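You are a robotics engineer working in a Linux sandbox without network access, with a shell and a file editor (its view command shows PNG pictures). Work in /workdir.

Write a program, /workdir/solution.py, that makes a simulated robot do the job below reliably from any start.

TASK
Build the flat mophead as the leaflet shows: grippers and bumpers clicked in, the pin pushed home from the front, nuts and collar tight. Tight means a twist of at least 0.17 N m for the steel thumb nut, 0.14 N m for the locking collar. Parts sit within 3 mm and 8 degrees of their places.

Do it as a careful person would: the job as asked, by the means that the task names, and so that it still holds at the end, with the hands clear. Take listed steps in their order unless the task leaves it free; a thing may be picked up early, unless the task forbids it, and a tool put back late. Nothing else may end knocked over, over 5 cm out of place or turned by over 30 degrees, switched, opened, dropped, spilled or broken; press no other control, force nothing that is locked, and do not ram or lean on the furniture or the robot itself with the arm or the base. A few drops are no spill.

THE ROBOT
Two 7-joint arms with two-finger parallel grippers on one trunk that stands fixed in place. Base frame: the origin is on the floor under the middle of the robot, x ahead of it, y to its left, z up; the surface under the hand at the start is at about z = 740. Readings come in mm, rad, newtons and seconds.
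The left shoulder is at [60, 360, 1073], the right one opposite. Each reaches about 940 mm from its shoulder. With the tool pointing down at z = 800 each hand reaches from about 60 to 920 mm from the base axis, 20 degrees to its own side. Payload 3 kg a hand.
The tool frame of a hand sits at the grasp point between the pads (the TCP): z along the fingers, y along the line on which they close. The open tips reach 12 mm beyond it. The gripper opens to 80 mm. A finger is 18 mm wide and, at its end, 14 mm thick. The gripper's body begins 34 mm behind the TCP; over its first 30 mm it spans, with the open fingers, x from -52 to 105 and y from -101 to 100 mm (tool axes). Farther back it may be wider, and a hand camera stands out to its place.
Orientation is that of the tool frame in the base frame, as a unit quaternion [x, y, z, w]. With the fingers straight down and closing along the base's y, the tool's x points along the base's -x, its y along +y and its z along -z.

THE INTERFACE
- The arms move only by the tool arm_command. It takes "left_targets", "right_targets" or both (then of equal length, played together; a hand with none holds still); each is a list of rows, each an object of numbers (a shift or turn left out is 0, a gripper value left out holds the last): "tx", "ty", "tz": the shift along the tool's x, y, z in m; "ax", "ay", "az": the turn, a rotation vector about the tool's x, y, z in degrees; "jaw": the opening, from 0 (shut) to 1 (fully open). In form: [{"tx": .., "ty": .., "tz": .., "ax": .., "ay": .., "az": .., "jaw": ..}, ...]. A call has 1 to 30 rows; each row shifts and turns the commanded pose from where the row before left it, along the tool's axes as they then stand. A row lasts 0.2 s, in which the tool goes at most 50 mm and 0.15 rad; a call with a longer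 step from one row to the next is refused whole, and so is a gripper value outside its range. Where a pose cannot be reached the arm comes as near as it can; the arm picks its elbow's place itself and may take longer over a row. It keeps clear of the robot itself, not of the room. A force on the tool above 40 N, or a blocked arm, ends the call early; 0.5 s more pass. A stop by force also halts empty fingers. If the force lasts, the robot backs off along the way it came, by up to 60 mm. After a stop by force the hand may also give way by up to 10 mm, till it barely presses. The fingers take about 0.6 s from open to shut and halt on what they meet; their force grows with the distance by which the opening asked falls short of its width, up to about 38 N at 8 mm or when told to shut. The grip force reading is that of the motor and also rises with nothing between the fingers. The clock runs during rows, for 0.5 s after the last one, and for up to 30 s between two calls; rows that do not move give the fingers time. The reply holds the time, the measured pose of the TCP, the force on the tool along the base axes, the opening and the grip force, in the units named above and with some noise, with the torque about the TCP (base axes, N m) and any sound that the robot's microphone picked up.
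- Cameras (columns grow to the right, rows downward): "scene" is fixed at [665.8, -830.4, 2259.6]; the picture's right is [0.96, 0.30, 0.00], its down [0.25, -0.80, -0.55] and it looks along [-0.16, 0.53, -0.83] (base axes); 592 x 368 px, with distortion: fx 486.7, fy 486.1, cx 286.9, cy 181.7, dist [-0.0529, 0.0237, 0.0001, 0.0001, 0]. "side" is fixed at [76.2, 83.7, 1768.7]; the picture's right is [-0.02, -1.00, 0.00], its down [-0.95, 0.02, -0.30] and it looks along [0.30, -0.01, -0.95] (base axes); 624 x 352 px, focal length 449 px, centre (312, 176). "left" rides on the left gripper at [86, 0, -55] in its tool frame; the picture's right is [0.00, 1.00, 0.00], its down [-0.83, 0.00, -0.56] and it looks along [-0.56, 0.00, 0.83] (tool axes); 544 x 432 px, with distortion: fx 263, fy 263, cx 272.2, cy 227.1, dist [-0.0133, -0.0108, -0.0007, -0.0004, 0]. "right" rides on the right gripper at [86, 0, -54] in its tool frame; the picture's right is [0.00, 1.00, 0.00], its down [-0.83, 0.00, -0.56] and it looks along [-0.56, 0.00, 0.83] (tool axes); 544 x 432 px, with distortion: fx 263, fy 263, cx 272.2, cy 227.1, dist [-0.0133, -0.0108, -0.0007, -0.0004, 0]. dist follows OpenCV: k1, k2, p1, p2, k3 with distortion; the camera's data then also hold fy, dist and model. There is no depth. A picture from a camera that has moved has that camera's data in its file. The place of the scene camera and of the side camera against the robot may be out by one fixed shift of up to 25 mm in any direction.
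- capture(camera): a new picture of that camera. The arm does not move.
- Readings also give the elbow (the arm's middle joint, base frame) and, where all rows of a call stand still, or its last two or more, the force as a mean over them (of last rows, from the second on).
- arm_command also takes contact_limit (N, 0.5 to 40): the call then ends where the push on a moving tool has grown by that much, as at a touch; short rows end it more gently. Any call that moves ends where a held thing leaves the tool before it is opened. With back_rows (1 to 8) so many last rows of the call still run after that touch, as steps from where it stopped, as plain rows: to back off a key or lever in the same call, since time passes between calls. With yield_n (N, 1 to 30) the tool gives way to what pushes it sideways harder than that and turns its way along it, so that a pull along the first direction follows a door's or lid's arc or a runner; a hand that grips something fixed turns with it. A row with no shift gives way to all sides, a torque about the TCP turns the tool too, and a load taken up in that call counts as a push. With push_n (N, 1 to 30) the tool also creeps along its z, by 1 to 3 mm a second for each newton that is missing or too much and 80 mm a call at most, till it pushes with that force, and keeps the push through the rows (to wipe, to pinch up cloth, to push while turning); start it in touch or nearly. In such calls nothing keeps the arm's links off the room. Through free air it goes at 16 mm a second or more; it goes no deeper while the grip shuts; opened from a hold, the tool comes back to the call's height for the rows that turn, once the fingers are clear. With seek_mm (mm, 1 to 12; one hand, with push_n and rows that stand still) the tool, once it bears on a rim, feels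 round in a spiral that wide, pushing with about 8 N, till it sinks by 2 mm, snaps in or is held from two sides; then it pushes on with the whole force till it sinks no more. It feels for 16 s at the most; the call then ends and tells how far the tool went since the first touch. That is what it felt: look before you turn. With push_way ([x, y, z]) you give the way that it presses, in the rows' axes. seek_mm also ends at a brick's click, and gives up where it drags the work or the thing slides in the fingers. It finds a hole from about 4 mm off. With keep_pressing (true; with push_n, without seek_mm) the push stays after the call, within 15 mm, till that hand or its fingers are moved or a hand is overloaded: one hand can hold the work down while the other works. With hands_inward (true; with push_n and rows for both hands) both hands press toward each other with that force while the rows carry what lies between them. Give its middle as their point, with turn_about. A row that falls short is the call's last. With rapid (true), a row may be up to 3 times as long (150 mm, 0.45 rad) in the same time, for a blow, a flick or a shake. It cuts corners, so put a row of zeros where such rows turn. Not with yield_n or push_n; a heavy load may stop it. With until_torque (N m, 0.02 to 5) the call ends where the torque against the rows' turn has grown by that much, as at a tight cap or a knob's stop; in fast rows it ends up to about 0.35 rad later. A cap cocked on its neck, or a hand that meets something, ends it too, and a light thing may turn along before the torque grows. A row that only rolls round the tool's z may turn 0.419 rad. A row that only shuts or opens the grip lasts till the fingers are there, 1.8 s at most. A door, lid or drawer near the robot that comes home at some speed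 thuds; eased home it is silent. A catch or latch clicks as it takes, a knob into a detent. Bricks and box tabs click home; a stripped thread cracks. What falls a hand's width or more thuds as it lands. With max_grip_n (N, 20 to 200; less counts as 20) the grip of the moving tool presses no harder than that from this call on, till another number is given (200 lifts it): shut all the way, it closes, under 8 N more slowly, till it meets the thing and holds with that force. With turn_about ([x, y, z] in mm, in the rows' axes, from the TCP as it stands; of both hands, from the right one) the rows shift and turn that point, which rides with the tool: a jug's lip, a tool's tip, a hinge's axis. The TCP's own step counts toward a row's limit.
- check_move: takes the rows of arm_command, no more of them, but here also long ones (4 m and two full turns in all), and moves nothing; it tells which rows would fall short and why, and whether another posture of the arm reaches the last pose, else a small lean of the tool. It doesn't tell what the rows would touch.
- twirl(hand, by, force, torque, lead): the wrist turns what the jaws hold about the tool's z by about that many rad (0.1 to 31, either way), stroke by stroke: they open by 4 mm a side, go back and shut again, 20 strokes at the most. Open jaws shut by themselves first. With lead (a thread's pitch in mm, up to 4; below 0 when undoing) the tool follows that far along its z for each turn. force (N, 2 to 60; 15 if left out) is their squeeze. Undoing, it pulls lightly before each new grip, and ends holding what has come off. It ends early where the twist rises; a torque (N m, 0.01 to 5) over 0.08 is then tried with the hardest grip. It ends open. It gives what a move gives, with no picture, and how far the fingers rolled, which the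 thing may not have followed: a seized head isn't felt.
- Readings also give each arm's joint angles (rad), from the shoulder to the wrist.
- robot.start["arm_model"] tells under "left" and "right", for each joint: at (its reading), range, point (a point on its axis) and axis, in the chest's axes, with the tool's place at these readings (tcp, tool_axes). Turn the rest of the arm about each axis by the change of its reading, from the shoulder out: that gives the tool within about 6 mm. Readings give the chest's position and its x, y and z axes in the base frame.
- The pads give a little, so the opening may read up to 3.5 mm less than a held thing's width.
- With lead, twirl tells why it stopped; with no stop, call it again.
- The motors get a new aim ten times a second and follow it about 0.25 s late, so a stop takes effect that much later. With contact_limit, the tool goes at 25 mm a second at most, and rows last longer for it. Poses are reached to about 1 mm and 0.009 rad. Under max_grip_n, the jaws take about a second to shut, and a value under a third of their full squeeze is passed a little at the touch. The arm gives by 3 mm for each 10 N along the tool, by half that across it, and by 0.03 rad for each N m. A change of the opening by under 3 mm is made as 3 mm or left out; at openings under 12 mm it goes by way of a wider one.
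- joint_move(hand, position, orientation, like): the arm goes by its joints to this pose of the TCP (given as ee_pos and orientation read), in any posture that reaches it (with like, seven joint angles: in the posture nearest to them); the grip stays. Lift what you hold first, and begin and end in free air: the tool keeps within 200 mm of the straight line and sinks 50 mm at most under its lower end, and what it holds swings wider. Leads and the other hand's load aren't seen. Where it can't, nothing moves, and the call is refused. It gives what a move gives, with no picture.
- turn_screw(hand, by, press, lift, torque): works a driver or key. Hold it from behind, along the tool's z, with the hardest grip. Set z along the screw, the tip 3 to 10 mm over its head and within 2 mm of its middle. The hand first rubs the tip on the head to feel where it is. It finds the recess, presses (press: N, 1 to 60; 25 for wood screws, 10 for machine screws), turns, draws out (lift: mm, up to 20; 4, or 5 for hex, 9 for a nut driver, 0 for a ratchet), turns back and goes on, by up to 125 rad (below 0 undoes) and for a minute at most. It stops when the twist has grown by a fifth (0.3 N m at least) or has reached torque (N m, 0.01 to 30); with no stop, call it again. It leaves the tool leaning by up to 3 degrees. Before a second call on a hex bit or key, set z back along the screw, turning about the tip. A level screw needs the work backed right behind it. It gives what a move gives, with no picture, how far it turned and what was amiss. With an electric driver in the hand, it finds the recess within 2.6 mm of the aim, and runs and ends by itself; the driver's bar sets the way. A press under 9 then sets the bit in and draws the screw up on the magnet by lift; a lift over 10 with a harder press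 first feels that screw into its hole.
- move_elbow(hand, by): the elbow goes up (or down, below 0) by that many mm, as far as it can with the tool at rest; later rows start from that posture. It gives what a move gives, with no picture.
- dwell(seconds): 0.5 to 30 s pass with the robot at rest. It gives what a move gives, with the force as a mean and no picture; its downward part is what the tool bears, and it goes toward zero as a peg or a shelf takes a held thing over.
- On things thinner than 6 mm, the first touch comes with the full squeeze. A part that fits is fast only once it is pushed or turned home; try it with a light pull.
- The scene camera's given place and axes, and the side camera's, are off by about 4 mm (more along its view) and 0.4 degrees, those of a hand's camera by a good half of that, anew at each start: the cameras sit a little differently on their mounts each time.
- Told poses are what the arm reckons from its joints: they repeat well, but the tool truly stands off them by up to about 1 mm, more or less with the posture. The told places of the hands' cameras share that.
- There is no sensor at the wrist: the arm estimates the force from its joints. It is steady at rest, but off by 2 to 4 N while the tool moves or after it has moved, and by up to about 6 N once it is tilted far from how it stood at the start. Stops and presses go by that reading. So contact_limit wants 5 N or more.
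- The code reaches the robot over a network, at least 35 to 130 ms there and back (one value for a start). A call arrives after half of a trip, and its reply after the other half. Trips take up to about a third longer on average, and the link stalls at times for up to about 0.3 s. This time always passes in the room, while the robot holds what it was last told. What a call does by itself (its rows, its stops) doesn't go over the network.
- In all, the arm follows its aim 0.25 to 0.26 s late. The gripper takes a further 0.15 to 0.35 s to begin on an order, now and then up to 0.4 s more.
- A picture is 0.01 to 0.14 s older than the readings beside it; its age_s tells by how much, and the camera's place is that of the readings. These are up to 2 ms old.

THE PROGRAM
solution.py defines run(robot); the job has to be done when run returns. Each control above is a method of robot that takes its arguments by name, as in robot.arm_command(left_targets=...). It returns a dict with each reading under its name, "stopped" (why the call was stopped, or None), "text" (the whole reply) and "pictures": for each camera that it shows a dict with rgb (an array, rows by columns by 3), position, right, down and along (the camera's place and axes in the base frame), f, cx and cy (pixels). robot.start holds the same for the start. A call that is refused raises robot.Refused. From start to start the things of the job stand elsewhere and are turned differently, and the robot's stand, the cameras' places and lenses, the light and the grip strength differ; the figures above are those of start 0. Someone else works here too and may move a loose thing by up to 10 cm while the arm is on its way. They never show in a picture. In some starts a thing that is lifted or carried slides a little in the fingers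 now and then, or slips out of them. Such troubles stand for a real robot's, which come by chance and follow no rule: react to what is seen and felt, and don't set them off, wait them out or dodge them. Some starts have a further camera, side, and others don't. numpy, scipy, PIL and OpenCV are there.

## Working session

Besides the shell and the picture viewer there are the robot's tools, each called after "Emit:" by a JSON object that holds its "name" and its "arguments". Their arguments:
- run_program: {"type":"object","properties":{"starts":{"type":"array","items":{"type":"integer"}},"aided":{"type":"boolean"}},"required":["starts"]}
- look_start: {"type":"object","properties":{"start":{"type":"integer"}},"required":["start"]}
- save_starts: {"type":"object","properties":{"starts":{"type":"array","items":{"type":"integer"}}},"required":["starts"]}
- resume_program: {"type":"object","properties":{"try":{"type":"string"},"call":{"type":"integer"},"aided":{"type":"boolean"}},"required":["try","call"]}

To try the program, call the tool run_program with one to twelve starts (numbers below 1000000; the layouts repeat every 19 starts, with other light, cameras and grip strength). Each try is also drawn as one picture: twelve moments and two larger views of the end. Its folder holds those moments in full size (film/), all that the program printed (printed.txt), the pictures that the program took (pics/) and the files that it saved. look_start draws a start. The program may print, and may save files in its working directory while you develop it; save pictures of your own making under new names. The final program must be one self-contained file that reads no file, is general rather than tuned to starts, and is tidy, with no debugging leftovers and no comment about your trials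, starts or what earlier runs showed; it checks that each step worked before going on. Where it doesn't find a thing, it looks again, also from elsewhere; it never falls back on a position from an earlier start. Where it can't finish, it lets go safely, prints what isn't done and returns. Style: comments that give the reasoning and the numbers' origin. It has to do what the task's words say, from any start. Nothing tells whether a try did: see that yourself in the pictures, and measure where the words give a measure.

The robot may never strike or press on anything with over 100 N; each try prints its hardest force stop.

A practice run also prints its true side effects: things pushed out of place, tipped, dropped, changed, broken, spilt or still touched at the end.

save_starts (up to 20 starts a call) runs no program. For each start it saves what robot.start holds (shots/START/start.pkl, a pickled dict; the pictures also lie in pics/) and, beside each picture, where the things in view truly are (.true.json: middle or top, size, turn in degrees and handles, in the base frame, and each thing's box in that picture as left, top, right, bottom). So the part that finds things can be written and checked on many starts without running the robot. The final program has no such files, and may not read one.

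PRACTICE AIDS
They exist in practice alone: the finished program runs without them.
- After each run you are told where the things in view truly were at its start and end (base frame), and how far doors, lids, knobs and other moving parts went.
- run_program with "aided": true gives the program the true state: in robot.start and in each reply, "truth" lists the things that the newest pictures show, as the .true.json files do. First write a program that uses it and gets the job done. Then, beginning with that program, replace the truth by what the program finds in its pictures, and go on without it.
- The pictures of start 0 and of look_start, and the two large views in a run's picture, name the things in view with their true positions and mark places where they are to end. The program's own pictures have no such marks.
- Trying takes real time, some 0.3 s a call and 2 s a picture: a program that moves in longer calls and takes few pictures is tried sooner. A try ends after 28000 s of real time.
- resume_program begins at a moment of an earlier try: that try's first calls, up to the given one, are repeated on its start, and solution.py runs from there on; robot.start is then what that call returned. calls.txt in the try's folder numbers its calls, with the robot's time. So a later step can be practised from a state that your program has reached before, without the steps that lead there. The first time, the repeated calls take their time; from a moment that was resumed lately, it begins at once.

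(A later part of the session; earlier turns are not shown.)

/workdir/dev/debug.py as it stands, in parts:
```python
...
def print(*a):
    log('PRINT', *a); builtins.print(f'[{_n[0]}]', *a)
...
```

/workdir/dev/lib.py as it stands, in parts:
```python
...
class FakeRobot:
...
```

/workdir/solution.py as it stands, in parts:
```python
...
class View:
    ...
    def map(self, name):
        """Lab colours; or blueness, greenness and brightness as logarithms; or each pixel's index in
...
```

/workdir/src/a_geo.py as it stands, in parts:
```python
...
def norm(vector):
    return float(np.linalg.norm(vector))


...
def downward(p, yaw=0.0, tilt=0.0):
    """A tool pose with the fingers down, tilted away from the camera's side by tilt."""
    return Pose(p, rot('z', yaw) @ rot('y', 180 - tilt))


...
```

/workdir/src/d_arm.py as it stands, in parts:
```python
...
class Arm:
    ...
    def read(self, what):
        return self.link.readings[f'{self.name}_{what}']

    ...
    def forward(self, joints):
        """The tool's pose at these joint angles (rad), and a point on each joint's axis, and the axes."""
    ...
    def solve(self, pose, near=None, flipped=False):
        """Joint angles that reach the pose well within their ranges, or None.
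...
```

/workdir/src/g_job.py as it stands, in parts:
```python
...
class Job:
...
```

```bash
cd /workdir && python3 dev/lg.py 33/41 425 500 '' 200 | cut -c1-260; echo; python3 dev/lg.py 33/54 398 475 '' 200 | cut -c1-260
```

```text
425 take R 2 (388.8 120.0 807.7 -156.2 0.3) F[ 0.7 1.3 -2. ] w13.6
426 travel R 2 (388.7 119.9 869.6 -156.2 0.3) F[-0.4 0.5 -1.8] w13.6
427 travel R J (368.8 -30.2 869.9 46.0 5.8) F[ 0.3 0.4 -0.1] w13.6
428 travel R 2 (368.7 -30.9 815.6 45.5 6.3) F[-0.8 -0.3 -0.1] w13.6
429 FIT sight_load held (368.1 -31.2 816.1 45.8 5.4) 0.93 n 88 d [ 0.75 -0.06 -0.57 0.01 0.72 -0.33]
430 lay R 14 {cl: 8} (369.4 -31.1 760.5 45.5 5.9) F[-0.9 -0.2 -0.4] w13.6
431 lay R 7 {cl: 5} (369.6 -30.8 754.8 45.5 5.9) F[0.4 0.3 0.4] w13.6 STOP7 touch
432 let_go R 1 (369.6 -30.8 754.8 45.5 5.9) F[ 0.4 0.3 -0.4] w17.8
433 insert_pin R 9 (376.5 -22.8 758.8 45.2 40.3) F[-0.2 -0.3 -1.2] w17.8
434 FIT refit pin (365.6 -36.5 746.0 -133.5 5.8) 0.82 n 121 d [ 1.01 1.08 -0.89 0 -0.19 1.51]
435 insert_pin R 1 (377.5 -25.5 758.8 45.2 39.8) F[-0.5 0.6 -1.7] w17.8
436 insert_pin R 7 {cl: 5} (377.6 -24.4 755.0 44.6 39.8) F[-0.2 -0.2 0.1] w17.8 STOP6 touch
437 insert_pin R 2 (377.5 -24.5 756.0 44.8 39.8) F[ 0.3 -0.5 -0.5] w17.8
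438 grip R 1 (377.5 -24.6 755.9 44.6 39.8) F[ 0.3 -0.5 -0.5] w13.6
439 FIT grip pin (365.5 -36.7 746.5 -134.3 6.7) 0.85 n 109 d [ 0.23 0.07 0.49 0 0.87 -0.81]
439 FIT sight_load held (377.6 -24.3 756.2 44.7 39.8) 0.86 n 117 d [ 0.18 0 -0.17 -0.01 -0.04 0.01]
440 insert_pin R 2 (377.7 -24.5 816.5 44.7 39.7) F[ 0.7 0.2 -2.2] w13.6
441 travel R 3 (377.8 -25.3 909.6 44.6 39.8) F[ 0.3 0.2 -1.9] w13.6
442 travel R J (402.0 -40.8 903.5 58.0 41.0) F[-0.5 -0.7 -0.3] w0.0 heard: thud | stopped (right hand): the held thing left the tool
442 PRINT Trouble: the right hand was held up: stopped (right hand): the held thing left the tool
443 park R 1 (402.4 -41.0 903.6 58.0 40.9) F[ 0 0.1 -0.4] w0.0
444 park R J (439.8 -370.4 1034.7 -0.0 19.8) F[-0.1 0.7 0 ] w0.0
445 survey L 1 (440.2 370.0 1035.2 0.1 19.9) F[-1.5 0.5 0.4] w80.1
447 survey L J (439.8 124.9 1035.1 0.2 20.1) F[-1.1 0.8 0.1] w80.1
449 survey L J (670.4 125.1 1035.2 -0.0 20.1) F[-3.8 0.5 1.4] w80.1
451 survey L J (669.7 370.7 1034.9 0.2 19.7) F[-1.1 0.1 -0.3] w80.1
453 survey L J (439.7 370.4 1034.9 0.2 19.6) F[0.4 0.9 0.1] w80.1
454 survey R 1 (439.8 -369.4 1035.1 0.1 19.9) F[-0.6 0.7 -1. ] w80.1
456 survey R J (439.9 -125.7 1035.3 -0.0 19.8) F[ 0.1 -0.6 -0.3] w80.1
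458 survey R J (669.5 -124.4 1035.0 -0.0 19.9) F[-0.2 0.5 0.4] w80.1
460 survey R J (669.6 -369.0 1035.6 -0.0 19.9) F[ 0.2 -0.3 -0.4] w80.1
462 survey R J (440.0 -369.7 1035.2 -0.0 19.9) F[ 0.4 1.3 -1.2] w80.1
462 SURVEY frame (515.7 1.7 740.0 -93.3 0.0) leaf (722.5 10.0 740.0 -88.5 0.0) ((305.0) (-495.0) (512.5)) {1: (537.5)} [(collar (674.2 -45.1 740.0 0.0 0.0)) (pin (384.8 -61.3 746.2 59.9 5.4))] clutter [ar
462 fix [(array([-1.34 0.75 -3.24]) array([-0.47 -0.17 4.72] dtype=float32)) (array([-1.3  1.12 0.39]) array([-0.31 -0.08 4.83] dtype=float32))]
462 PLAN pin (pin (2.9) left grasp (380.8 -68.2 753.7 -120.1 0.0) w 13.5 seat (0.0 -14.4 44.0 90.0 0.0) tool (370.6 -40.6 754.5 -45.0 0.6))
463 travel L J (380.2 -68.9 868.6 -120.3 0.1) F[-1.1 1.8 -0.1] w80.1
464 travel L 1 (381.7 -67.7 868.9 -120.1 0.2) F[-1.5 -0.1 -0.9] w80.1
465 take L 1 (381.8 -67.7 868.8 -120.1 0.2) F[-1.5 -0.1 -1. ] w25.2
466 FIT refit pin (384.9 -59.7 746.1 60.5 7.2) 0.85 n 73 d [ 1.45 0.68 -0.05 0 1.82 0.52]
467 take L 3 (380.8 -66.7 799.2 -119.1 2.0) F[-2. 1. 0.5] w25.2
468 FIT refit pin (384.7 -59.7 746.6 60.3 6.1) 0.80 n 100 d [-0.18 0.27 0.52 0 -1.08 -0.13]
469 take L 2 (380.9 -66.9 784.1 -119.9 0.5) F[-1.8 2.2 1.2] w25.2
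470 take L 8 {cl: 8} (381.2 -66.5 754.5 -120.0 0.9) F[-1.5 0.5 2. ] w25.2
471 grip L 1 (381.1 -66.3 753.8 -119.5 1.0) F[-1.8 1.5 2. ] w14.0
472 FIT grip pin (385.0 -58.1 748.2 60.4 4.1) 0.83 n 90 d [ 1.38 0.53 1.71 0 -2.07 0.04]
472 FIT sight_load held (381.0 -65.7 754.6 -119.5 0.4) 0.83 n 84 d [ 0.62 -0.03 -0.47 0 0.67 0.02]
473 take L 2 (379.9 -65.9 804.6 -119.5 1.0) F[-0.7 0.4 -0.9] w14.0
474 travel L J (372.0 -41.4 813.6 -45.1 2.9) F[-2. -0.8 -1. ] w14.0
475 travel L 1 (372.0 -41.4 813.5 -44.6 2.9) F[-2.3 -0.6 -0.1] w14.0
476 FIT sight_load held (373.0 -42.4 812.6 -44.6 4.5) 0.92 n 83 d [-1.41 -0.02 1.01 0 -1.45 0 ]
477 lay L 14 {cl: 8} (371.7 -41.0 758.2 -44.6 2.9) F[-1.1 2. 1.4] w14.0
478 lay L 6 {cl: 5} (372.0 -41.4 754.0 -45.1 3.0) F[-1.7 1.6 1.9] w14.0 STOP6 touch
479 let_go L 1 (371.9 -41.0 754.0 -45.1 3.0) F[-1.9 1.3 0.6] w17.8
480 insert_pin L 9 (376.6 -47.0 759.2 -44.9 39.7) F[-2.3 1.1 -1.1] w17.8
481 FIT refit pin (365.3 -35.8 747.2 135.1 7.3) 0.85 n 129 d [-0.3 0.47 0.21 0 1.3 0.11]
482 insert_pin L 1 (376.5 -46.9 758.9 -44.9 40.1) F[-2.8 0.6 -1.8] w17.8
483 insert_pin L 7 {cl: 5} (377.1 -47.8 755.0 -44.9 40.1) F[-2.5 0.6 0 ] w17.8 STOP6 touch
484 insert_pin L 2 (377.2 -47.8 756.3 -44.9 40.0) F[-2.3 0.5 -1.2] w17.8
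485 grip L 1 (377.2 -47.8 756.2 -44.9 40.0) F[-2.2 0.5 -1.1] w14.0
486 FIT grip pin (364.5 -36.2 748.7 134.0 8.0) 0.68 n 77 d [ 0.1 0.89 1.53 0 0.74 -1.14]
486 FIT sight_load held (376.8 -47.4 756.6 -45.0 39.4) 0.73 n 80 d [ 0.47 -0.01 -0.41 0 -0.62 0.01]
487 insert_pin L 2 (377.0 -47.4 816.5 -44.9 40.0) F[-1.1 -0.2 -0.9] w14.0
488 travel L 3 (377.8 -47.6 909.9 -44.9 40.1) F[-2.4 0.2 -1.3] w14.0
489 PRINT Trouble: joint_move was refused: it found no way there; nothing moved.
490 stand_clear L 1 {cl: 15} (377.7 -47.5 909.9 -44.9 40.0) F[-2.5 0.6 -1.4] w14.0
490 PRINT Trouble: there is no free place for the pin.
491 stand_clear L 1 {cl: 15} (377.7 -47.5 909.9 -44.9 40.0) F[-2.5 0.5 -1.4] w14.0
491 PRINT The hands are not clear: there is no free place for the pin.
491 PRINT Not done: pin 1 of 1 collar 1 of 1 the last check of the pin.
491 PRINT cpu 52 pics 115

398 let_go R 1 (622.1 90.6 840.5 100.0 4.9) F[ 1.1 -0.1 -0.6] w41.5
399 mount R 3 (622.1 90.2 890.8 99.9 4.9) F[ 0.7 -0.3 -1.3] w41.5
400 FIT refit_frame frame (622.3 89.4 739.4 -80.4 0.2) 0.90 n 214 d [ 0.68 0.32 -0.64 0.03 -0.21 -0.2 ]
400 FIT inspect socket (622.1 90.1 767.7 99.6 0.3) 0.81 n 80 d [ 0.67 0.09 -0.76 -0.22 0.22 0 ]
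400 STEP (pin 1)
400 PLAN pin (pin (5.0) left grasp (464.2 58.1 752.9 -133.5 0.0) w 13.5 seat (0.0 -14.4 44.0 90.0 0.0) tool (467.8 7.2 754.5 -45.0 3.5))
401 park R 1 (622.1 90.3 890.7 99.9 4.9) F[ 0.7 -0.5 -1.3] w41.5
402 park R J (439.6 -370.3 1035.2 -0.1 20.1) F[0.1 0.8 0 ] w41.5
403 travel L J (464.2 58.2 868.1 -133.5 0.2) F[ 0.9 -0.1 -0.4] w37.9
404 take L 1 (464.2 58.4 868.1 -133.4 0.2) F[ 0.8 -0.1 -0.4] w25.8
405 FIT refit pin (470.0 64.1 745.3 44.4 0.7) 0.82 n 75 d [ 0.38 -0.04 -0.57 0 -1.82 -2.03]
406 take L 3 (464.5 58.7 797.0 -135.7 2.2) F[-0.4 0.3 0 ] w25.8
407 FIT refit pin (469.9 63.4 745.5 43.8 1.1) 0.76 n 100 d [-0.63 -0.49 0.23 0 -1.77 -0.61]
408 take L 2 (463.7 56.9 782.4 -136.1 3.4) F[0.1 0.1 0.3] w25.8
409 take L 8 {cl: 8} (463.4 57.6 752.4 -136.1 3.4) F[-1.1 1.4 3.8] w26.0
410 grip L 1 (463.6 57.8 752.9 -136.1 3.9) F[-1.1 0.8 4. ] w13.8
411 FIT grip pin (471.5 65.0 747.4 43.9 1.6) 0.73 n 101 d [ 2.32 0.06 1.87 0 -0.51 0.04]
411 FIT sight_load held (464.0 57.8 753.8 -136.0 4.7) 0.75 n 97 d [ 0.94 0.02 -0.65 0 0.95 0.05]
412 take L 2 (463.4 57.9 801.4 -136.1 3.9) F[ 0.1 0.5 -1.3] w13.8
413 travel L J (470.0 5.1 813.9 -44.9 3.9) F[-0.1 0.4 -0.7] w13.8
414 FIT sight_load held (471.8 3.0 812.6 -45.0 5.8) 0.94 n 80 d [-2.27 -0.14 1.54 0.01 -1.91 0.1 ]
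415 lay L 14 {cl: 8} (470.0 5.5 783.5 -45.0 3.9) F[0.4 0 0.3] w0.0 STOP8 the held thing left the tool
415 PRINT Trouble: the free spot is taken.
416 stand_clear L 1 (470.0 5.5 783.5 -45.0 3.9) F[ 0.4 -0.1 0.3] w6.0
417 stand_clear L 2 (469.9 5.4 833.7 -45.0 4.0) F[-0.3 0.2 -1.3] w6.0
418 park L 1 (469.8 5.4 833.4 -45.1 4.0) F[-0.5 0.2 -1.4] w6.0
419 park L J (440.1 370.0 1034.5 -0.1 19.8) F[ 0.9 2. -1.9] w6.0
420 survey L 1 (440.3 369.7 1034.7 -0.2 19.9) F[ 0.8 2. -1.9] w80.1
421 survey L J (409.8 324.5 1035.0 -0.2 19.8) F[ 0.8 1.9 -2.3] w80.1
423 survey L J (409.9 79.7 1035.5 -0.1 19.8) F[ 0.8 0.5 -2.1] w80.1
425 survey L J (640.1 80.1 1034.5 -0.2 19.9) F[ 0.6 0.8 -2.1] w80.1
427 survey L J (640.5 324.9 1034.9 -0.1 19.9) F[ 0.9 1. -1.8] w80.1
429 survey L J (440.1 369.5 1034.8 -0.1 19.8) F[-0.4 1.2 -1.9] w80.1
430 survey R 1 (439.9 -370.0 1035.0 0.0 20.1) F[ 0.2 0.5 -1.1] w80.1
431 survey R J (410.0 -324.8 1034.3 -0.1 20.0) F[ 0.2 0.1 -0.6] w80.1
433 survey R J (409.5 -79.1 1035.1 -0.1 19.8) F[-0.1 -0.3 0.4] w80.1
435 survey R J (640.5 -80.5 1035.1 -0.1 20.1) F[-0.5 1.1 -1.1] w80.1
437 survey R J (640.8 -324.3 1034.6 -0.0 19.8) F[ 1. 0.2 -0.9] w80.1
439 survey R J (440.8 -369.0 1035.1 -0.0 19.7) F[ 0.8 0.1 -0.5] w80.1
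439 SURVEY frame (621.1 88.4 740.0 -80.1 0.0) leaf (810.0 20.0 740.0 -90.0 0.0) ((402.5) (-447.5) (560.0)) {1: (585.0)} [(collar (757.0 -4.2 740.0 0.0 0.0)) (pin (448.1 21.9 746.2 136.4 6.3))] clutter [ar
439 fix [(array([ 1.18 -0.94 -1.99]) array([-0.37 -0.12 4.87] dtype=float32)) (array([-0.94 2.86 0.48]) array([-0.39 -0.15 5.08] dtype=float32))]
439 PLAN pin (pin (0.8) left grasp (453.8 16.4 753.8 -43.6 0.0) w 13.5 seat (0.0 -14.4 44.0 90.0 0.0) tool (468.1 6.8 754.5 -45.0 0.3))
440 travel L J (454.0 17.0 868.7 -43.4 0.1) F[-1.7 0.2 -0.8] w80.1
441 travel L 1 (453.8 16.7 868.8 -43.4 0.1) F[-1.5 0.1 -0.6] w80.1
442 take L 1 (453.8 16.7 868.8 -43.8 0.1) F[-1.6 0 -0.8] w25.2
443 FIT refit pin (450.2 22.4 745.3 134.1 8.7) 0.91 n 73 d [-1.09 -1.85 -0.98 0 2.43 -2.35]
444 take L 3 (455.8 16.4 798.3 -45.7 2.4) F[-0.1 0.8 -1.1] w25.2
445 FIT refit pin (450.0 22.2 745.5 135.1 6.4) 0.88 n 100 d [ 0.02 0.28 0.13 0 -2.3 0.97]
446 take L 2 (455.4 16.6 782.9 -45.3 0.5) F[ 0.4 0.2 -1. ] w25.2
447 take L 8 {cl: 8} (455.8 16.8 753.9 -44.8 0.1) F[ 0.1 0.5 -0.1] w25.2
448 grip L 1 (455.7 16.6 753.8 -44.8 0.3) F[-0.1 0 0.1] w13.8
449 FIT grip pin (449.5 22.9 746.8 134.9 5.0) 0.89 n 88 d [ 0.65 -0.13 1.43 0 -1.37 -0.13]
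449 FIT sight_load held (455.7 16.8 754.4 -44.8 0.2) 0.87 n 84 d [ 0.39 -0.02 -0.26 0 0.54 0.03]
450 take L 2 (455.4 16.7 804.1 -44.8 0.3) F[ 0.3 1.7 -0.9] w13.8
451 travel L J (469.8 6.8 814.6 -44.8 1.4) F[-1.2 0.6 -1.5] w13.8
452 travel L 1 (468.4 6.0 814.3 -44.8 1.4) F[-1. 0.8 -1.5] w13.8
453 FIT sight_load held (469.3 4.7 813.3 -44.7 3.0) 0.90 n 84 d [-1.44 -0.03 1.04 0.01 -1.67 -0.06]
454 lay L 14 {cl: 8} (468.9 7.2 760.1 -44.8 1.1) F[-0.8 -0.6 -1. ] w13.8
455 lay L 7 {cl: 5} (469.5 6.5 753.9 -44.8 0.9) F[-0.7 -0.1 -1.2] w13.8 STOP7 touch
456 let_go L 1 (469.4 6.7 753.9 -44.8 1.4) F[-0.3 0.3 -1.2] w17.9
457 insert_pin L 8 (474.3 1.3 759.4 -44.7 40.0) F[ 0 1. -2.9] w17.9
458 FIT refit pin (462.9 13.3 747.6 133.1 7.4) 0.72 n 129 d [ 0.39 -0.23 0.64 0 1.38 -1.96]
459 insert_pin L 1 (474.4 1.4 759.1 -44.7 40.0) F[ 0 0.8 -3. ] w17.9
460 insert_pin L 8 {cl: 5} (474.6 1.2 754.8 -45.3 40.4) F[ 0.4 0.3 -2.2] w17.9 STOP7 touch
461 insert_pin L 2 (474.5 1.3 755.8 -45.2 40.4) F[ 0.2 0.4 -2.3] w17.9
462 grip L 1 (474.4 1.3 755.8 -45.3 40.4) F[-0.2 0.4 -2.5] w13.8
463 FIT grip pin (463.6 14.2 748.3 134.9 7.2) 0.78 n 107 d [ 0.12 -1.11 0.73 0 -0.13 1.87]
463 FIT sight_load held (474.4 1.4 756.3 -45.3 40.3) 0.78 n 111 d [ 0.31 0.02 -0.27 0.01 -0.06 -0.01]
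464 insert_pin L 2 (474.6 2.2 816.2 -45.3 40.4) F[-1.4 0.6 -2.8] w13.8
465 travel L 3 (474.9 2.6 909.3 -45.3 40.4) F[-0.6 1.4 -2.7] w13.8
466 PRINT Trouble: joint_move was refused: it found no way there; nothing moved.
467 stand_clear L 1 {cl: 15} (474.9 2.4 909.2 -45.3 40.4) F[-0.6 1.4 -2.5] w13.8
467 PRINT Trouble: there is no free place for the pin.
468 stand_clear L 1 {cl: 15} (474.9 2.4 909.2 -45.3 40.4) F[-0.6 1.4 -2.6] w13.8
468 PRINT The hands are not clear: there is no free place for the pin.
468 PRINT Not done: pin 1 of 1 collar 1 of 1 the last check of the pin.
468 PRINT cpu 32 pics 103
```

```bash
cd /workdir && for d in runs/032_* runs/033_*; do s=${d##*start}; r=${d#runs/}; r=${r%%_*}; echo "== $r/$s"; python3 dev/lg.py $r/$s 300 900 'travel<insert_pin [LR] J|refused|STOP|stopped' 400 | grep -E ' J |refused|40 N|over' | cut -c1-200; done; for s in 40 41 46 48 50; do echo == $s; grep -n -i "force" runs/033_start$s/log.txt | grep -v "changed by as much" | cut -c1-330; done
```

```text
== 032/38
400 travel R J (353.8 62.8 870.4 179.7 47.1) F[ 0.9 -3.9 -0.2] w13.9
== 032/39
467 travel R J (472.4 -30.6 909.8 -168.6 46.6) F[-0.2 -1.1 0.3] w13.8
== 032/45
452 travel R J (554.1 32.8 909.8 -176.1 48.6) F[ 1.8 -2.7 -0.6] w14.0
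== 032/52
540 travel L J (565.1 84.2 909.9 172.0 48.0) F[-1.5 -2. -0.2] w14.1
== 033/40
510 travel L J (459.7 43.4 909.7 175.2 47.9) F[1.5 1.2 0.3] w13.6
== 033/41
442 travel R J (402.0 -40.8 903.5 58.0 41.0) F[-0.5 -0.7 -0.3] w0.0 heard: thud | stopped (right hand): the held thing left the tool
489 PRINT Trouble: joint_move was refused: it found no way there; nothing moved.
== 033/42
305 travel R J (442.8 -264.3 869.7 59.6 0.3) F[ 1.6 -0.9 0.3] w0.0 heard: thud | stopped (right hand): the held thing left the tool
== 033/43
413 travel L J (522.3 57.9 909.9 -179.9 47.5) F[ 0.5 0.4 -2.8] w13.8
== 033/44
410 travel L J (574.6 108.1 910.1 -172.5 46.2) F[-0.6 -0.5 0.3] w13.8
== 033/46
417 travel L J (522.9 49.8 910.5 -174.5 47.9) F[ 0.6 -1.8 0.7] w13.9
== 033/47
430 travel L J (455.0 12.0 909.8 -179.5 48.6) F[ 1.5 -1.8 -0.9] w14.0
== 033/48
442 travel R J (493.9 35.6 910.2 179.3 47.5) F[2.4 0.1 0.8] w13.6
== 033/50
433 travel L J (429.7 -8.1 969.9 177.5 47.1) F[ 4.7 -0.3 3.7] w13.9
== 033/51
420 travel L J (509.5 -8.6 910.1 178.7 47.1) F[ 0.2 1.8 -2.5] w13.9
== 033/53
442 travel L J (552.5 88.1 909.7 175.1 46.5) F[1.1 4.6 1.3] w13.7
== 033/54
466 PRINT Trouble: joint_move was refused: it found no way there; nothing moved.
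== 40
253:[229 t296]   lower<mount R 1  (534.5, -135.6, 764.9; yaw -4.5, lean 0.5) F[-0.1  0.8 -0.5] Mz0.07 w27.2 g42.6 stopped in row 1 (right hand): the force on the tool passed its limit at 40 N (the readings are from after the stop); the commanded pose is now the measured one
== 41
67:[61 t85]   lower<mount L 8 {'push_n': 28} (504.0, 129.6, 767.2; yaw -48.9, lean 0.2) F[-2.1  1.   1.9] Mz-0.13 w27.6 g30.7 heard: snap | stopped in row 5 (left hand): the force on the tool passed its limit at 40 N (the readings are from after the stop); the commanded pose is now the measured one
99:[87 t113]   lower<mount L 8 {'push_n': 28} (486.6, -118.0, 767.1; yaw -138.5, lean 0.4) F[-0.8  1.8  1.9] Mz0.08 w27.6 g30.9 heard: snap | stopped in row 5 (left hand): the force on the tool passed its limit at 40 N (the readings are from after the stop); the commanded pose is now the measured one
== 46
193:[163 t203]   lower<mount L 1  (598.8, 231.0, 765.3; yaw 5.7, lean 0.3) F[1.4 0.  1.2] Mz0.06 w27.4 g34.8 stopped in row 1 (left hand): the force on the tool passed its limit at 40 N (the readings are from after the stop); the commanded pose is now the measured one
== 48
148:[129 t166]   lower<mount L 8 {'push_n': 28} (562.0, -88.5, 768.9; yaw -44.8, lean 0.8) F[ 0.1 -0.1  1.2] Mz-0.09 w27.5 g38.2 stopped in row 4 (left hand): the force on the tool passed its limit at 40 N (the readings are from after the stop); the commanded pose is now the measured one
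== 50
191:[171 t220]   lower<mount L 1  (525.3, 165.5, 765.5; yaw -0.9, lean 0.7) F[ 0.8 -0.4 -0.3] Mz-0.06 w27.6 g27.2 stopped in row 1 (left hand): the force on the tool passed its limit at 40 N (the readings are from after the stop); the commanded pose is now the measured one
```

```bash
cd /workdir && cat dev/lib.py dev/ed.py; for d in runs/032_* runs/033_*; do s=${d##*start}; r=${d#runs/}; r=${r%%_*}; echo "== $r/$s" $(grep -B1 -E 'travel<insert_pin [LR] J|refused' $d/log.txt | grep -o -E '[LR] [0-9J]+  \([^)]*\)' ); done; tail -5 runs/033_start41/calls.txt | cut -c1-600
```

```text
import sys,glob,pickle,os,json
for _f in sorted(glob.glob('/workdir/src/[a-w]_*.py')): exec(compile(open(_f).read(),_f,'exec'))
def overlay(v,fits,size=330,pad=12,name='',box=None):
    items=[(e,f.pose) for f in fits for e in f.edges if e.view is v]
    if box is None:
        px=np.vstack([v.project(P(e.points)) for e,P in items]) if items else np.array([[0,0],v.size])
        lo=np.maximum(px.min(0)-pad,0).astype(int); hi=np.minimum(px.max(0)+pad,v.size).astype(int)
    else: lo,hi=np.array(box[:2]),np.array(box[2:])
    scale=size/max(hi-lo)
    im=(255*(v.rgb[lo[1]:hi[1],lo[0]:hi[0],::-1]/255.)**0.7).astype(np.uint8)
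    im=cv2.resize(im,None,fx=scale,fy=scale,interpolation=cv2.INTER_CUBIC)
    for e,P in items:
        for p,w in zip(v.project(P(e.points)),e.weight*(np.abs(e.misses(P))<1)):
            q=(p-lo+0.5)*scale-0.5; cv2.circle(im,tuple((q*4).round().astype(int)),4,(0,255,0) if w>0.3 else (0,0,255),-1,cv2.LINE_AA,2)
    im=cv2.rotate(im,cv2.ROTATE_180); o=np.zeros((size+2,size+2,3),np.uint8); o[:im.shape[0],:im.shape[1]]=im
    cv2.putText(o,name,(3,12),0,0.45,(255,255,255),1)
    return o
def tile(ims,cols,out='/workdir/pics/m1.png'):
    ims=list(ims)
    while len(ims)%cols: ims.append(ims[0]*0)
    cv2.imwrite(out,np.vstack([np.hstack(ims[i:i+cols]) for i in range(0,len(ims),cols)]))
class FakeRobot:
    def __init__(s,i): s.start=pickle.load(open(f'/workdir/shots/{i}/start.pkl','rb'))
np.set_printoptions(precision=2, suppress=True, linewidth=200)
def loadv(f):
    rgb,p,R,focal,centre,dist,tp,tR=pickle.load(open(f,'rb'))
    v=View(dict(rgb=rgb,position=p,right=R[:,0],down=R[:,1],along=R[:,2],f=focal[0],fy=focal[1],cx=centre[0],cy=centre[1],dist=dist))
    v.tool=Pose(tp,tR); return v
def crops(files,box=(172,230,372,400),size=420,cols=3,gamma=0.7):
    ims=[]
    for f in files:
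        v=loadv(f); im=(255*(v.rgb[box[1]:box[3],box[0]:box[2],::-1]/255.)**gamma).astype(np.uint8)
        s=size/im.shape[1]; im=cv2.rotate(cv2.resize(im,None,fx=s,fy=s,interpolation=cv2.INTER_CUBIC),cv2.ROTATE_180)
        cv2.putText(im,os.path.basename(f)[:-4],(3,12),0,0.45,(255,255,255),1); ims.append(im)
    tile(ims,cols)
KIND = {'bare mop frame': 'frame', 'cloth gripper': 'gripper', 'end bumper': 'bumper', 'swivel fork': 'fork', 'saddle clamp': 'clamp',
        'steel thumb nut': 'nut', 'pole socket': 'socket', 'pivot pin': 'pin', 'locking collar': 'collar'}
def survey_of(i):
    d=glob.glob(f'/workdir/runs/02[678]_start{i+19}')[0]
    vs=[loadv(f) for f in sorted(glob.glob(d+'/v*.pkl'))]
    for v in vs: v.hand=[(fingers(80),v.tool,1.5)]
    return vs,pickle.load(open(d+'/truth.pkl','rb'))
def tint_of(vs):
    Q=mesh(np.arange(330,700,8),np.arange(-400,400,8),[740])
    return np.median(np.vstack([v.sample('log',v.project(Q[v.shows(Q)])[None])[0] for v in vs]),0)
def tinted(i):
    vs,T=survey_of(i)
    for grp in (vs[:4],vs[4:]):
        t=tint_of(grp)
        for v in grp: v.tint=t
    return vs,T
def bench_of(i,n=None):
    d=pickle.load(open(f'/tmp/bench{i}.pkl' if n is None else f'{rundir(i)}/bench{n:04d}.pkl','rb')); B=Bench(); B.built=[(k,PARTS[k].seats[j]) for k,j in d.get('built',[])]; B.top,B.walls=d['top'],d['walls']
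    B.frame=Thing('frame',Pose(*d['frame']),B.assembly(),0); B.loose=[Thing(k,Pose(p,R)) for k,p,R in d['loose']]
    B.fixed=[Thing('leaflet',Pose(*d['leaf']),pad=8)]+[Thing('clutter',Pose(p,R),[Box((-h[0],h[0]),(-h[1],h[1]),(0,22))]) for p,R,h in d['clutter'] if all(norm((p-t.pose.p)[:2])>15 for t in B.loose if t.kind=='collar')]
    return B
def rundir(r):
    a,_,b=str(r).partition('/'); return glob.glob(f'/workdir/runs/{int(a):03d}_start{b or "*"}')[0]
def runview(r,n):
    rgb,p,R,focal,centre,dist,tp,tR,w,tint,name,k,who=pickle.load(open(f'{rundir(r)}/v{n:04d}.pkl','rb'))
    v=View(dict(rgb=cv2.imdecode(rgb,1),position=p,right=R[:,0],down=R[:,1],along=R[:,2],f=focal[0],fy=focal[1],cx=centre[0],cy=centre[1],dist=dist),tint=tint)
    v.tool=Pose(tp,tR); v.hand=[(fingers(w),v.tool,1.5)]; v.who=who; v.name=name; v.w=w; return v
def runtruth(r,n,kind=None):
    T=pickle.load(open(f'{rundir(r)}/truth{n:04d}.pkl','rb')); return [t for t in T if kind is None or KIND.get(t['name'],t['name'])==kind]
def zoom(v,box,size=420,marks=(),name='',gamma=0.7):
    lo,hi=np.array(box[:2]),np.array(box[2:]); scale=size/max(hi-lo)
    im=(255*(v.rgb[lo[1]:hi[1],lo[0]:hi[0],::-1]/255.)**gamma).astype(np.uint8)
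    im=cv2.resize(im,None,fx=scale,fy=scale,interpolation=cv2.INTER_CUBIC)
    for px,ws in marks:
        for p,w in zip(px,ws):
            q=(p-lo+0.5)*scale-0.5; cv2.circle(im,tuple((q*4).round().astype(int)),4,(0,255,0) if w>0.3 else (0,0,255),-1,cv2.LINE_AA,2)
    im=cv2.rotate(im,cv2.ROTATE_180); o=np.zeros((size+2,size+2,3),np.uint8); o[:im.shape[0],:im.shape[1]]=im
    cv2.putText(o,name,(3,12),0,0.45,(255,255,255),1); return o
def sub(path, old, new):
    s=open(path).read()
    assert s.count(old)==1, (s.count(old), path, old)
    open(path,'w').write(s.replace(old,new))
def between(path, first, last, new):
    s=open(path).read()
    assert s.count(first)==1, (s.count(first), first)
    a=s.index(first); b=s.index(last,a)
    open(path,'w').write(s[:a]+new+s[b:])
A,B,C,D,E,F,G=[f'/workdir/src/{n}.py' for n in ('a_geo','b_vis','c_find','d_arm','e_bench','f_plan','g_job')]
== 032/38 R 2 (352.4, -200.6, 869.7; yaw -44.9, lean 40.0) R J (353.8, 62.8, 870.4; yaw 179.7, lean 47.1)
== 032/39 R 3 (432.3, -82.7, 910.2; yaw -0.2, lean 40.1) R J (472.4, -30.6, 909.8; yaw -168.6, lean 46.6)
== 032/45 R 3 (524.3, -196.0, 910.1; yaw 44.9, lean 39.9) R J (554.1, 32.8, 909.8; yaw -176.1, lean 48.6)
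== 032/52 L 3 (527.4, 213.2, 910.2; yaw -0.1, lean 39.9) L J (565.1, 84.2, 909.9; yaw 172.0, lean 48.0)
== 033/40 L 3 (428.0, 167.8, 910.8; yaw -0.2, lean 40.0) L J (459.7, 43.4, 909.7; yaw 175.2, lean 47.9)
== 033/41 R 3 (377.8, -25.3, 909.6; yaw 44.6, lean 39.8) R J (402.0, -40.8, 903.5; yaw 58.0, lean 41.0) L 3 (377.8, -47.6, 909.9; yaw -44.9, lean 40.1)
== 033/42
== 033/43 L 3 (472.4, 252.4, 911.2; yaw -44.9, lean 40.1) L J (522.3, 57.9, 909.9; yaw -179.9, lean 47.5)
== 033/44 L 3 (521.2, 30.1, 910.8; yaw -44.9, lean 40.1) L J (574.6, 108.1, 910.1; yaw -172.5, lean 46.2)
== 033/46 L 3 (478.2, -22.4, 910.1; yaw -45.0, lean 40.0) L J (522.9, 49.8, 910.5; yaw -174.5, lean 47.9)
== 033/47 L 3 (422.4, 206.9, 910.0; yaw -44.9, lean 40.1) L J (455.0, 12.0, 909.8; yaw -179.5, lean 48.6)
== 033/48 R 3 (476.7, -370.2, 909.5; yaw 45.1, lean 40.0) R J (493.9, 35.6, 910.2; yaw 179.3, lean 47.5)
== 033/50 L 4 (374.2, -94.6, 970.2; yaw -44.9, lean 40.0) L J (429.7, -8.1, 969.9; yaw 177.5, lean 47.1)
== 033/51 L 3 (475.0, 177.3, 910.2; yaw -45.2, lean 39.8) L J (509.5, -8.6, 910.1; yaw 178.7, lean 47.1)
== 033/53 L 3 (523.9, 304.8, 910.2; yaw -45.3, lean 39.9) L J (552.5, 88.1, 909.7; yaw 175.1, lean 46.5)
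== 033/54 L 3 (474.9, 2.6, 909.3; yaw -45.3, lean 40.4)
486 965.9 s capture
487 967.0 s arm_command
488 968.5 s arm_command
489 969.5 s arm_command
490 970.4 s arm_command
```

```bash
cd /workdir && cat > dev/w7.py <<'E'
exec(open('/workdir/dev/lib.py').read())
job=Job(FakeRobot(0)); L,R=job.arms
cases={38:(R,(352.4,-200.6,869.7,-44.9),(353.8,62.8,870.4,179.7,47.1)),39:(R,(432.3,-82.7,910,0),(472.4,-30.6,910,-168.6,46.6)),45:(R,(524.3,-196,910,45),(554.1,32.8,910,-176.1,48.6)),
52:(L,(527.4,213.2,910,0),(565.1,84.2,910,172,48)),40:(L,(428,167.8,910,0),(459.7,43.4,910,175.2,47.9)),41:(L,(377.8,-47.6,910,-45),(416,7,910,176.7,47.5)),
43:(L,(472.4,252.4,911,-45),(522.3,57.9,910,180,47.5)),44:(L,(521.2,30.1,910,-45),(574.6,108.1,910,-172.5,46.2)),46:(L,(478.2,-22.4,910,-45),(522.9,49.8,910,-174.5,47.9)),
47:(L,(422.4,206.9,910,-45),(455,12,910,-179.5,48.6)),48:(R,(476.7,-370,910,45),(493.9,35.6,910,179.3,47.5)),50:(L,(374.2,-94.6,970,-45),(429.7,-8.1,970,177.5,47.1)),
51:(L,(475,177.3,910,-45),(509.5,-8.6,910,178.7,47.1)),53:(L,(523.9,304.8,910,-45),(552.5,88.1,910,175.1,46.5)),54:(L,(474.9,2.6,910,-45),(524,72,910,-170.1,47.5))}
for k,(arm,a,b) in cases.items():
    A_=downward(a[:3],a[3],-40); B_=downward(b[:3],b[3],-b[4])
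    q0=arm.solve(A_); q1=arm.solve(B_,flipped=True)
    if q0 is None or q1 is None: print(k,'none',q0,q1); continue
    P=np.array([arm.forward(q0+s*(q1-q0))[0].p for s in np.linspace(0,1,41)])
    d=B_.p-A_.p; t=np.clip((P-A_.p)@d/(d@d),0,1); dev=np.linalg.norm(P-A_.p-t[:,None]*d,axis=1).max()
    dev2=np.linalg.norm(P-A_.p-np.linspace(0,1,41)[:,None]*d,axis=1).max()
    print(k,arm.name,'dev',round(dev),round(dev2),'sink',round(min(A_.p[2],B_.p[2])-P[:,2].min()),'rise',round(P[:,2].max()-A_.p[2]),q0,q1)
print(L.limits,R.limits)
E
python3 dev/w7.py
```

```text
38 right dev 45 91 sink 20 rise 1 [0.25 0.01 0.   2.68 0.72 0.99 0.46] [ 1.1   0.25  0.    2.4  -1.52  0.71 -0.7 ]
39 right dev 119 120 sink 16 rise 14 [0.51 0.34 0.   2.05 0.32 1.4  0.35] [ 0.66  0.14  0.    2.42 -2.04  0.37 -0.74]
45 right dev 87 93 sink 3 rise 13 [ 0.43  0.44  0.    1.88 -0.23  1.49 -0.26] [ 0.69  0.37  0.    2.11 -1.74  0.46 -0.94]
52 left dev 127 139 sink 10 rise 26 [0.24 0.45 0.   1.86 0.15 1.52 0.18] [ 0.47  0.25  0.    2.25 -2.19  0.3  -0.71]
40 left dev 94 109 sink 13 rise 9 [0.37 0.24 0.   2.19 0.24 1.38 0.25] [ 0.7   0.1   0.    2.49 -1.93  0.48 -0.73]
41 left dev 74 97 sink 5 rise 16 [0.88 0.53 0.   1.72 0.06 1.58 0.08] [ 0.85  0.08  0.    2.51 -1.74  0.56 -0.77]
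43 left dev 85 89 sink 0 rise 13 [ 0.37  0.26  0.    2.16 -0.27  1.38 -0.27] [ 0.6   0.19  0.    2.36 -1.87  0.45 -0.81]
44 left dev 80 113 sink 2 rise 24 [ 0.65  0.69  0.    1.46 -0.09  1.69 -0.11] [ 0.47  0.24  0.    2.29 -1.79  0.43 -0.89]
46 left dev 78 106 sink 4 rise 21 [ 0.75  0.69  0.    1.45 -0.02  1.7  -0.03] [ 0.64  0.21  0.    2.34 -1.73  0.53 -0.84]
47 left dev 73 79 sink 3 rise 8 [ 0.49  0.2   0.    2.25 -0.19  1.37 -0.19] [ 0.8   0.14  0.    2.44 -1.73  0.58 -0.78]
48 right dev 85 92 sink 1 rise 6 [ 0.14  0.19  0.    2.27 -0.41  1.3  -0.4 ] [ 0.8   0.28  0.    2.24 -1.61  0.57 -0.91]
50 left dev 70 99 sink 7 rise 16 [0.93 0.57 0.   1.5  0.09 1.77 0.13] [ 0.85 -0.02  0.    2.48 -1.51  0.56 -1.03]
51 left dev 81 85 sink 3 rise 10 [ 0.49  0.35  0.    2.03 -0.19  1.45 -0.2 ] [ 0.72  0.26  0.    2.27 -1.71  0.5  -0.9 ]
53 left dev 100 105 sink 0 rise 23 [ 0.25  0.34  0.    2.04 -0.34  1.4  -0.36] [ 0.48  0.22  0.    2.3  -2.06  0.32 -0.78]
54 left dev 66 96 sink 3 rise 17 [ 0.73  0.63  0.    1.56 -0.04  1.65 -0.05] [ 0.62  0.18  0.    2.37 -1.69  0.56 -0.84]
[[-2.86  2.86]
 [-1.73  1.73]
 [-2.86  2.86]
 [ 0.1   3.04]
 [-2.86  2.86]
 [-0.58  3.12]
 [-3.65  2.08]] [[-2.86  2.86]
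 [-1.73  1.73]
 [-2.86  2.86]
 [ 0.1   3.04]
 [-2.86  2.86]
 [-0.58  3.12]
 [-3.65  2.08]]
```

```bash
cd /workdir && cat > exp/jm.py <<'E'
def run(robot):
    job=Job(robot); L,R=job.arms
    print('joints',L.joints,R.joints,L.pose,R.pose, 'ik',L.solve(L.pose))
    P0,q0=L.pose,L.joints
    def jm(P,like):
        kw=dict(hand='left',position=P.p.tolist(),orientation=Rotation.from_matrix(P.R).as_quat().tolist())
        if like is not None: kw['like']=list(map(float,like))
        try:
            r=robot.joint_move(**kw); job.link.readings=r
            print('ok',P,L.joints,r['stopped']); return True
        except robot.Refused as e:
            print('refused',P,like,e); return False
    for name,P,lk in [('plain',downward((524,72,910),-170.1,-47.5),1),('nolike',downward((524,72,910),-170.1,-47.5),0),('high',downward((524,72,960),-170.1,-47.5),1),
                      ('tilt',downward((524,72,910),-170.1,-42),1),('yaw',downward((524,72,910),-178,-47.5),1),('y',downward((524,50,910),-170.1,-47.5),1)]:
        print(name)
        if jm(P,L.solve(P,flipped=True) if lk else None):
            jm(P0,q0)
E
cat src/[a-g]_*.py > solution.py; echo 'np.set_printoptions(precision=2, suppress=True, linewidth=200)' >> solution.py; cat exp/jm.py >> solution.py; sed -n 463,467p runs/033_start54/calls.txt; ls runs | tail -3
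```

```text
463 925.9 s capture
464 926.9 s arm_command
465 928.4 s arm_command
466 929.3 s arm_command
467 930.3 s arm_command
033_start51
033_start53
033_start54
```

Emit:
{"name": "resume_program", "arguments": {"try": "033_start54", "call": 465}}

```text
start 54: the program ran to its end; ended at 960 s after 11 calls; force stops 0; side effects: none; picture: runs/034_start54/film.png
truly, at the start (base frame, mm): bare mop frame middle [624.0, 92.0, 766.0], turned -80.0 degrees; saddle clamp middle [793.0, 446.0, 748.0], turned 168.0 degrees; saddle clamp middle [480.0, -82.0, 748.0], turned 22.0 degrees; swivel fork middle [755.0, 150.0, 762.0], turned 76.0 degrees; pole socket middle [720.0, -343.0, 788.0], turned -102.0 degrees; pivot pin middle [477.0, 70.0, 748.0], turned -45.0 degrees; cloth gripper middle [477.0, 311.0, 747.0], turned 73.0 degrees; cloth gripper middle [466.0, 230.0, 747.0], turned 91.0 degrees; cloth gripper middle [530.0, 399.0, 747.0], turned 103.0 degrees; cloth gripper middle [607.0, 360.0, 747.0], turned 117.0 degrees; end bumper middle [697.0, 359.0, 748.0], turned -84.0 degrees; steel thumb nut middle [548.0, -224.0, 747.0], turned 75.0 degrees; end bumper middle [743.0, -223.0, 748.0], turned -47.0 degrees; steel thumb nut middle [568.0, -341.0, 747.0], turned 38.0 degrees; locking collar middle [758.0, -1.0, 751.0], turned 84.0 degrees; socket stand middle [620.0, -230.0, 751.0], turned -90.0 degrees
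truly, at the end (base frame, mm): bare mop frame middle [623.0, 90.0, 766.0], turned -80.0 degrees; saddle clamp middle [614.0, 140.0, 766.0], turned 100.0 degrees; saddle clamp middle [631.0, 40.0, 766.0], turned -80.0 degrees; swivel fork middle [622.0, 89.0, 772.0], turned 100.0 degrees; pole socket middle [623.0, 90.0, 816.0], turned -81.0 degrees; pivot pin middle [429.0, 50.0, 747.0], turned 46.0 degrees; cloth gripper middle [668.0, -28.0, 758.0], turned 84.0 degrees; cloth gripper middle [625.0, 216.0, 758.0], turned 115.0 degrees; cloth gripper middle [577.0, 208.0, 758.0], turned 113.0 degrees; cloth gripper middle [620.0, -36.0, 758.0], turned 111.0 degrees; end bumper middle [592.0, 263.0, 758.0], turned -80.0 degrees; steel thumb nut middle [611.0, 153.0, 781.0], turned 128.0 degrees; end bumper middle [653.0, -83.0, 758.0], turned -80.0 degrees; steel thumb nut middle [634.0, 27.0, 781.0], turned 78.0 degrees; locking collar middle [758.0, -1.0, 751.0], turned 84.0 degrees; pin rest middle [493.0, 101.0, 747.0], turned -90.0 degrees
joints [ 0.72  0.63  0.01  1.56 -0.05  1.66 -0.04] [ 0.01 -0.25 -0.03  2.4  -0.01  1.34 -0.01] (474.8, 2.8, 909.4; yaw -45.3, lean 40.3) (441.1, -369.3, 1034.6; yaw -0.0, lean 19.8) ik [ 0.73  0.63  0.    1.56 -0.05  1.65 -0.05]
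plain
refused (524.0, 72.0, 910.0; yaw -170.1, lean 47.5) [ 0.62  0.18  0.    2.37 -1.69  0.56 -0.84] it found no way there; nothing moved
nolike
ok (524.0, 72.0, 910.0; yaw -170.1, lean 47.5) [-0.39  0.35  1.05  2.39 -1.8   0.82 -0.89] None
ok (474.8, 2.8, 909.4; yaw -45.3, lean 40.3) [ 0.7   0.63  0.03  1.56 -0.07  1.66 -0.03] None
high
ok (524.0, 72.0, 960.0; yaw -170.1, lean 47.5) [ 0.64  0.07 -0.02  2.4  -1.54  0.56 -1.  ] None
ok (474.8, 2.8, 909.4; yaw -45.3, lean 40.3) [ 0.7   0.63  0.04  1.56 -0.06  1.66 -0.03] None
tilt
ok (524.0, 72.0, 910.0; yaw -170.1, lean 42.0) [ 0.58  0.18  0.01  2.37 -1.55  0.48 -0.98] None
ok (474.8, 2.8, 909.4; yaw -45.3, lean 40.3) [ 0.71  0.63  0.02  1.55 -0.05  1.66 -0.04] None
yaw
ok (524.0, 72.0, 910.0; yaw -178.0, lean 47.5) [ 0.57  0.18  0.01  2.38 -1.87  0.46 -0.8 ] None
ok (474.8, 2.8, 909.4; yaw -45.3, lean 40.3) [ 0.71  0.63  0.02  1.56 -0.06  1.65 -0.04] stopped (left hand): the held thing left the tool; the commanded pose is now the measured one
y
ok (524.0, 50.0, 910.0; yaw -170.1, lean 47.5) [ 0.68  0.21 -0.03  2.33 -1.64  0.57 -0.85] None
ok (474.8, 2.8, 909.4; yaw -45.3, lean 40.3) [ 0.7   0.63  0.03  1.56 -0.06  1.65 -0.04] None
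```

```bash
cd /workdir && for d in runs/032_* runs/033_*; do s=${d##*start}; r=${d#runs/}; r=${r%%_*}; o=$(python3 dev/lg.py $r/$s 0 900 'left the tool|PRINT (slide|Trouble)' 230| grep -v "Trouble: the .* hand was held up" | cut -c1-170); echo "== $r/$s $(tail -1 $d/calls.txt)"; [ -n "$o" ] && echo "$o"; done
```

```text
== 032/38 482 1042.2 s joint_move
176 PRINT slide fork [0.09 0.69 0.22] [ 0.03 -0.2 0.24]
402 PRINT slide pin [-0.73 -1.04 0.66] [ 0.68 -0.09 -0.54]
== 032/39 552 1229.2 s joint_move
416 PRINT Trouble: the pin is not where it was.
469 PRINT slide pin [ 1.33 -0.33 -1.06] [ 0.75 -1.34 -0.65]
== 032/45 534 1121.6 s joint_move
128 PRINT slide bumper [ 0.07 0.22 -0.31] [-0.26 -1.08 -0.48]
130 PRINT slide bumper [-0.07 -0.1 0.38] [-0.03 0.98 0.19]
209 PRINT Trouble: the clamp is not where it was.
== 032/52 628 1301.7 s joint_move
55 take L 2 (547.4 393.6 808.1 -45.0 0.3) F[ 0.7 -1.4 -1.6] w0.0 STOP2 the held thing left the tool
284 PRINT slide clamp [ 0.32 -0.1 2.06] [ 0.04 -3.35 0.05]
286 PRINT slide clamp [ 0.54 -0.02 -0.81] [-0.04 -2.32 -0.07]
425 PRINT Trouble: the part was not found or no hand can get at it.
462 PRINT slide socket [ 0.93 -0.08 -1.16] [-0.08 -1.89 0 ]
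== 033/40 593 1190.1 s joint_move
56 travel L J (574.9 248.0 813.9 -48.0 0.5) F[-1.4 -2.7 1.9] w0.0 stopped (left hand): the held thing left the tool
90 take L 2 (582.7 276.0 807.7 -44.9 0.1) F[ 0.7 0.6 -1.1] w0.0 STOP2 the held thing left the tool
367 PRINT Trouble: the thumb nut has shifted far in the fingers.
371 PRINT slide nut [0.1 0 3.3] [-0.15 -1. -0.01]
469 PRINT slide socket [1.4 0.07 0.02] [ 0.77 -0.97 -0.78]
497 PRINT slide pin [-2.88 0.06 2.49] [ 0.07 -2.8 -0.68]
== 033/41 490 970.4 s arm_command
96 PRINT Trouble: the cloth gripper is not where it was.
253 PRINT slide clamp [-0.26 -0.04 2.51] [0.08 0.68 0.12]
442 travel R J (402.0 -40.8 903.5 58.0 41.0) F[-0.5 -0.7 -0.3] w0.0 heard: thud | stopped (right hand): the held thing left the tool
489 PRINT Trouble: joint_move was refused: it found no way there; nothing moved.
490 PRINT Trouble: there is no free place for the pin.
== 033/42 345 598.7 s joint_move
305 travel R J (442.8 -264.3 869.7 59.6 0.3) F[ 1.6 -0.9 0.3] w0.0 heard: thud | stopped (right hand): the held thing left the tool
329 PRINT Trouble: the part was not found or no hand can get at it.
345 PRINT Trouble: the part was not found or no hand can get at it.
== 033/43 496 1050.1 s joint_move
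165 PRINT slide bumper [-0.1 -0.1 0.54] [0.18 0.87 0.21]
== 033/44 490 1076.4 s joint_move
80 PRINT slide gripper [0.15 0.04 3.6 ] [-0.02 1.28 0 ]
412 PRINT slide pin [-0.26 -1.26 0.47] [ 0.27 -0.3 -0.13]
== 033/46 496 1086.5 s joint_move
419 PRINT slide pin [-0.18 -1.3 0.31] [ 0.39 0.05 -0.22]
== 033/47 511 1085.7 s joint_move
392 PRINT slide socket [ 0.57 0.23 -0.77] [ 0.26 -0.97 0.31]
== 033/48 523 1111.6 s joint_move
430 PRINT slide pin [ 2.47 -0.29 -2.05] [ 0.09 3.77 -0.26]
== 033/50 518 1077.6 s joint_move
50 PRINT Trouble: the cloth gripper is not where it was.
442 PRINT slide pin [-0.92 -0.54 1.36] [ 0.11 -7.01 -0.05]
== 033/51 502 1049.2 s joint_move
== 033/53 527 1104.5 s joint_move
203 PRINT slide clamp [-0.16 -0.03 2.13] [-0.01 -2.13 0.19]
225 PRINT slide clamp [ 0.23 -0.1 0.66] [ 0.05 -6.6 -0.04]
227 PRINT slide clamp [-0.9 0.33 1.25] [ 0.07 2.77 -0.29]
393 travel L 1 (517.5 284.2 814.4 -45.0 4.5) F[ 3.4 0.8 -1.3] w0.0 STOP1 the held thing left the tool
== 033/54 467 930.3 s arm_command
317 PRINT slide nut [ 0.85 -0.08 1. ] [0.1 1.87 0 ]
392 PRINT slide socket [0.43 0.09 0.03] [ 0.04 -3.61 0.4 ]
415 lay L 14 {cl: 8} (470.0 5.5 783.5 -45.0 3.9) F[0.4 0 0.3] w0.0 STOP8 the held thing left the tool
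415 PRINT Trouble: the free spot is taken.
466 PRINT Trouble: joint_move was refused: it found no way there; nothing moved.
467 PRINT Trouble: there is no free place for the pin.
```

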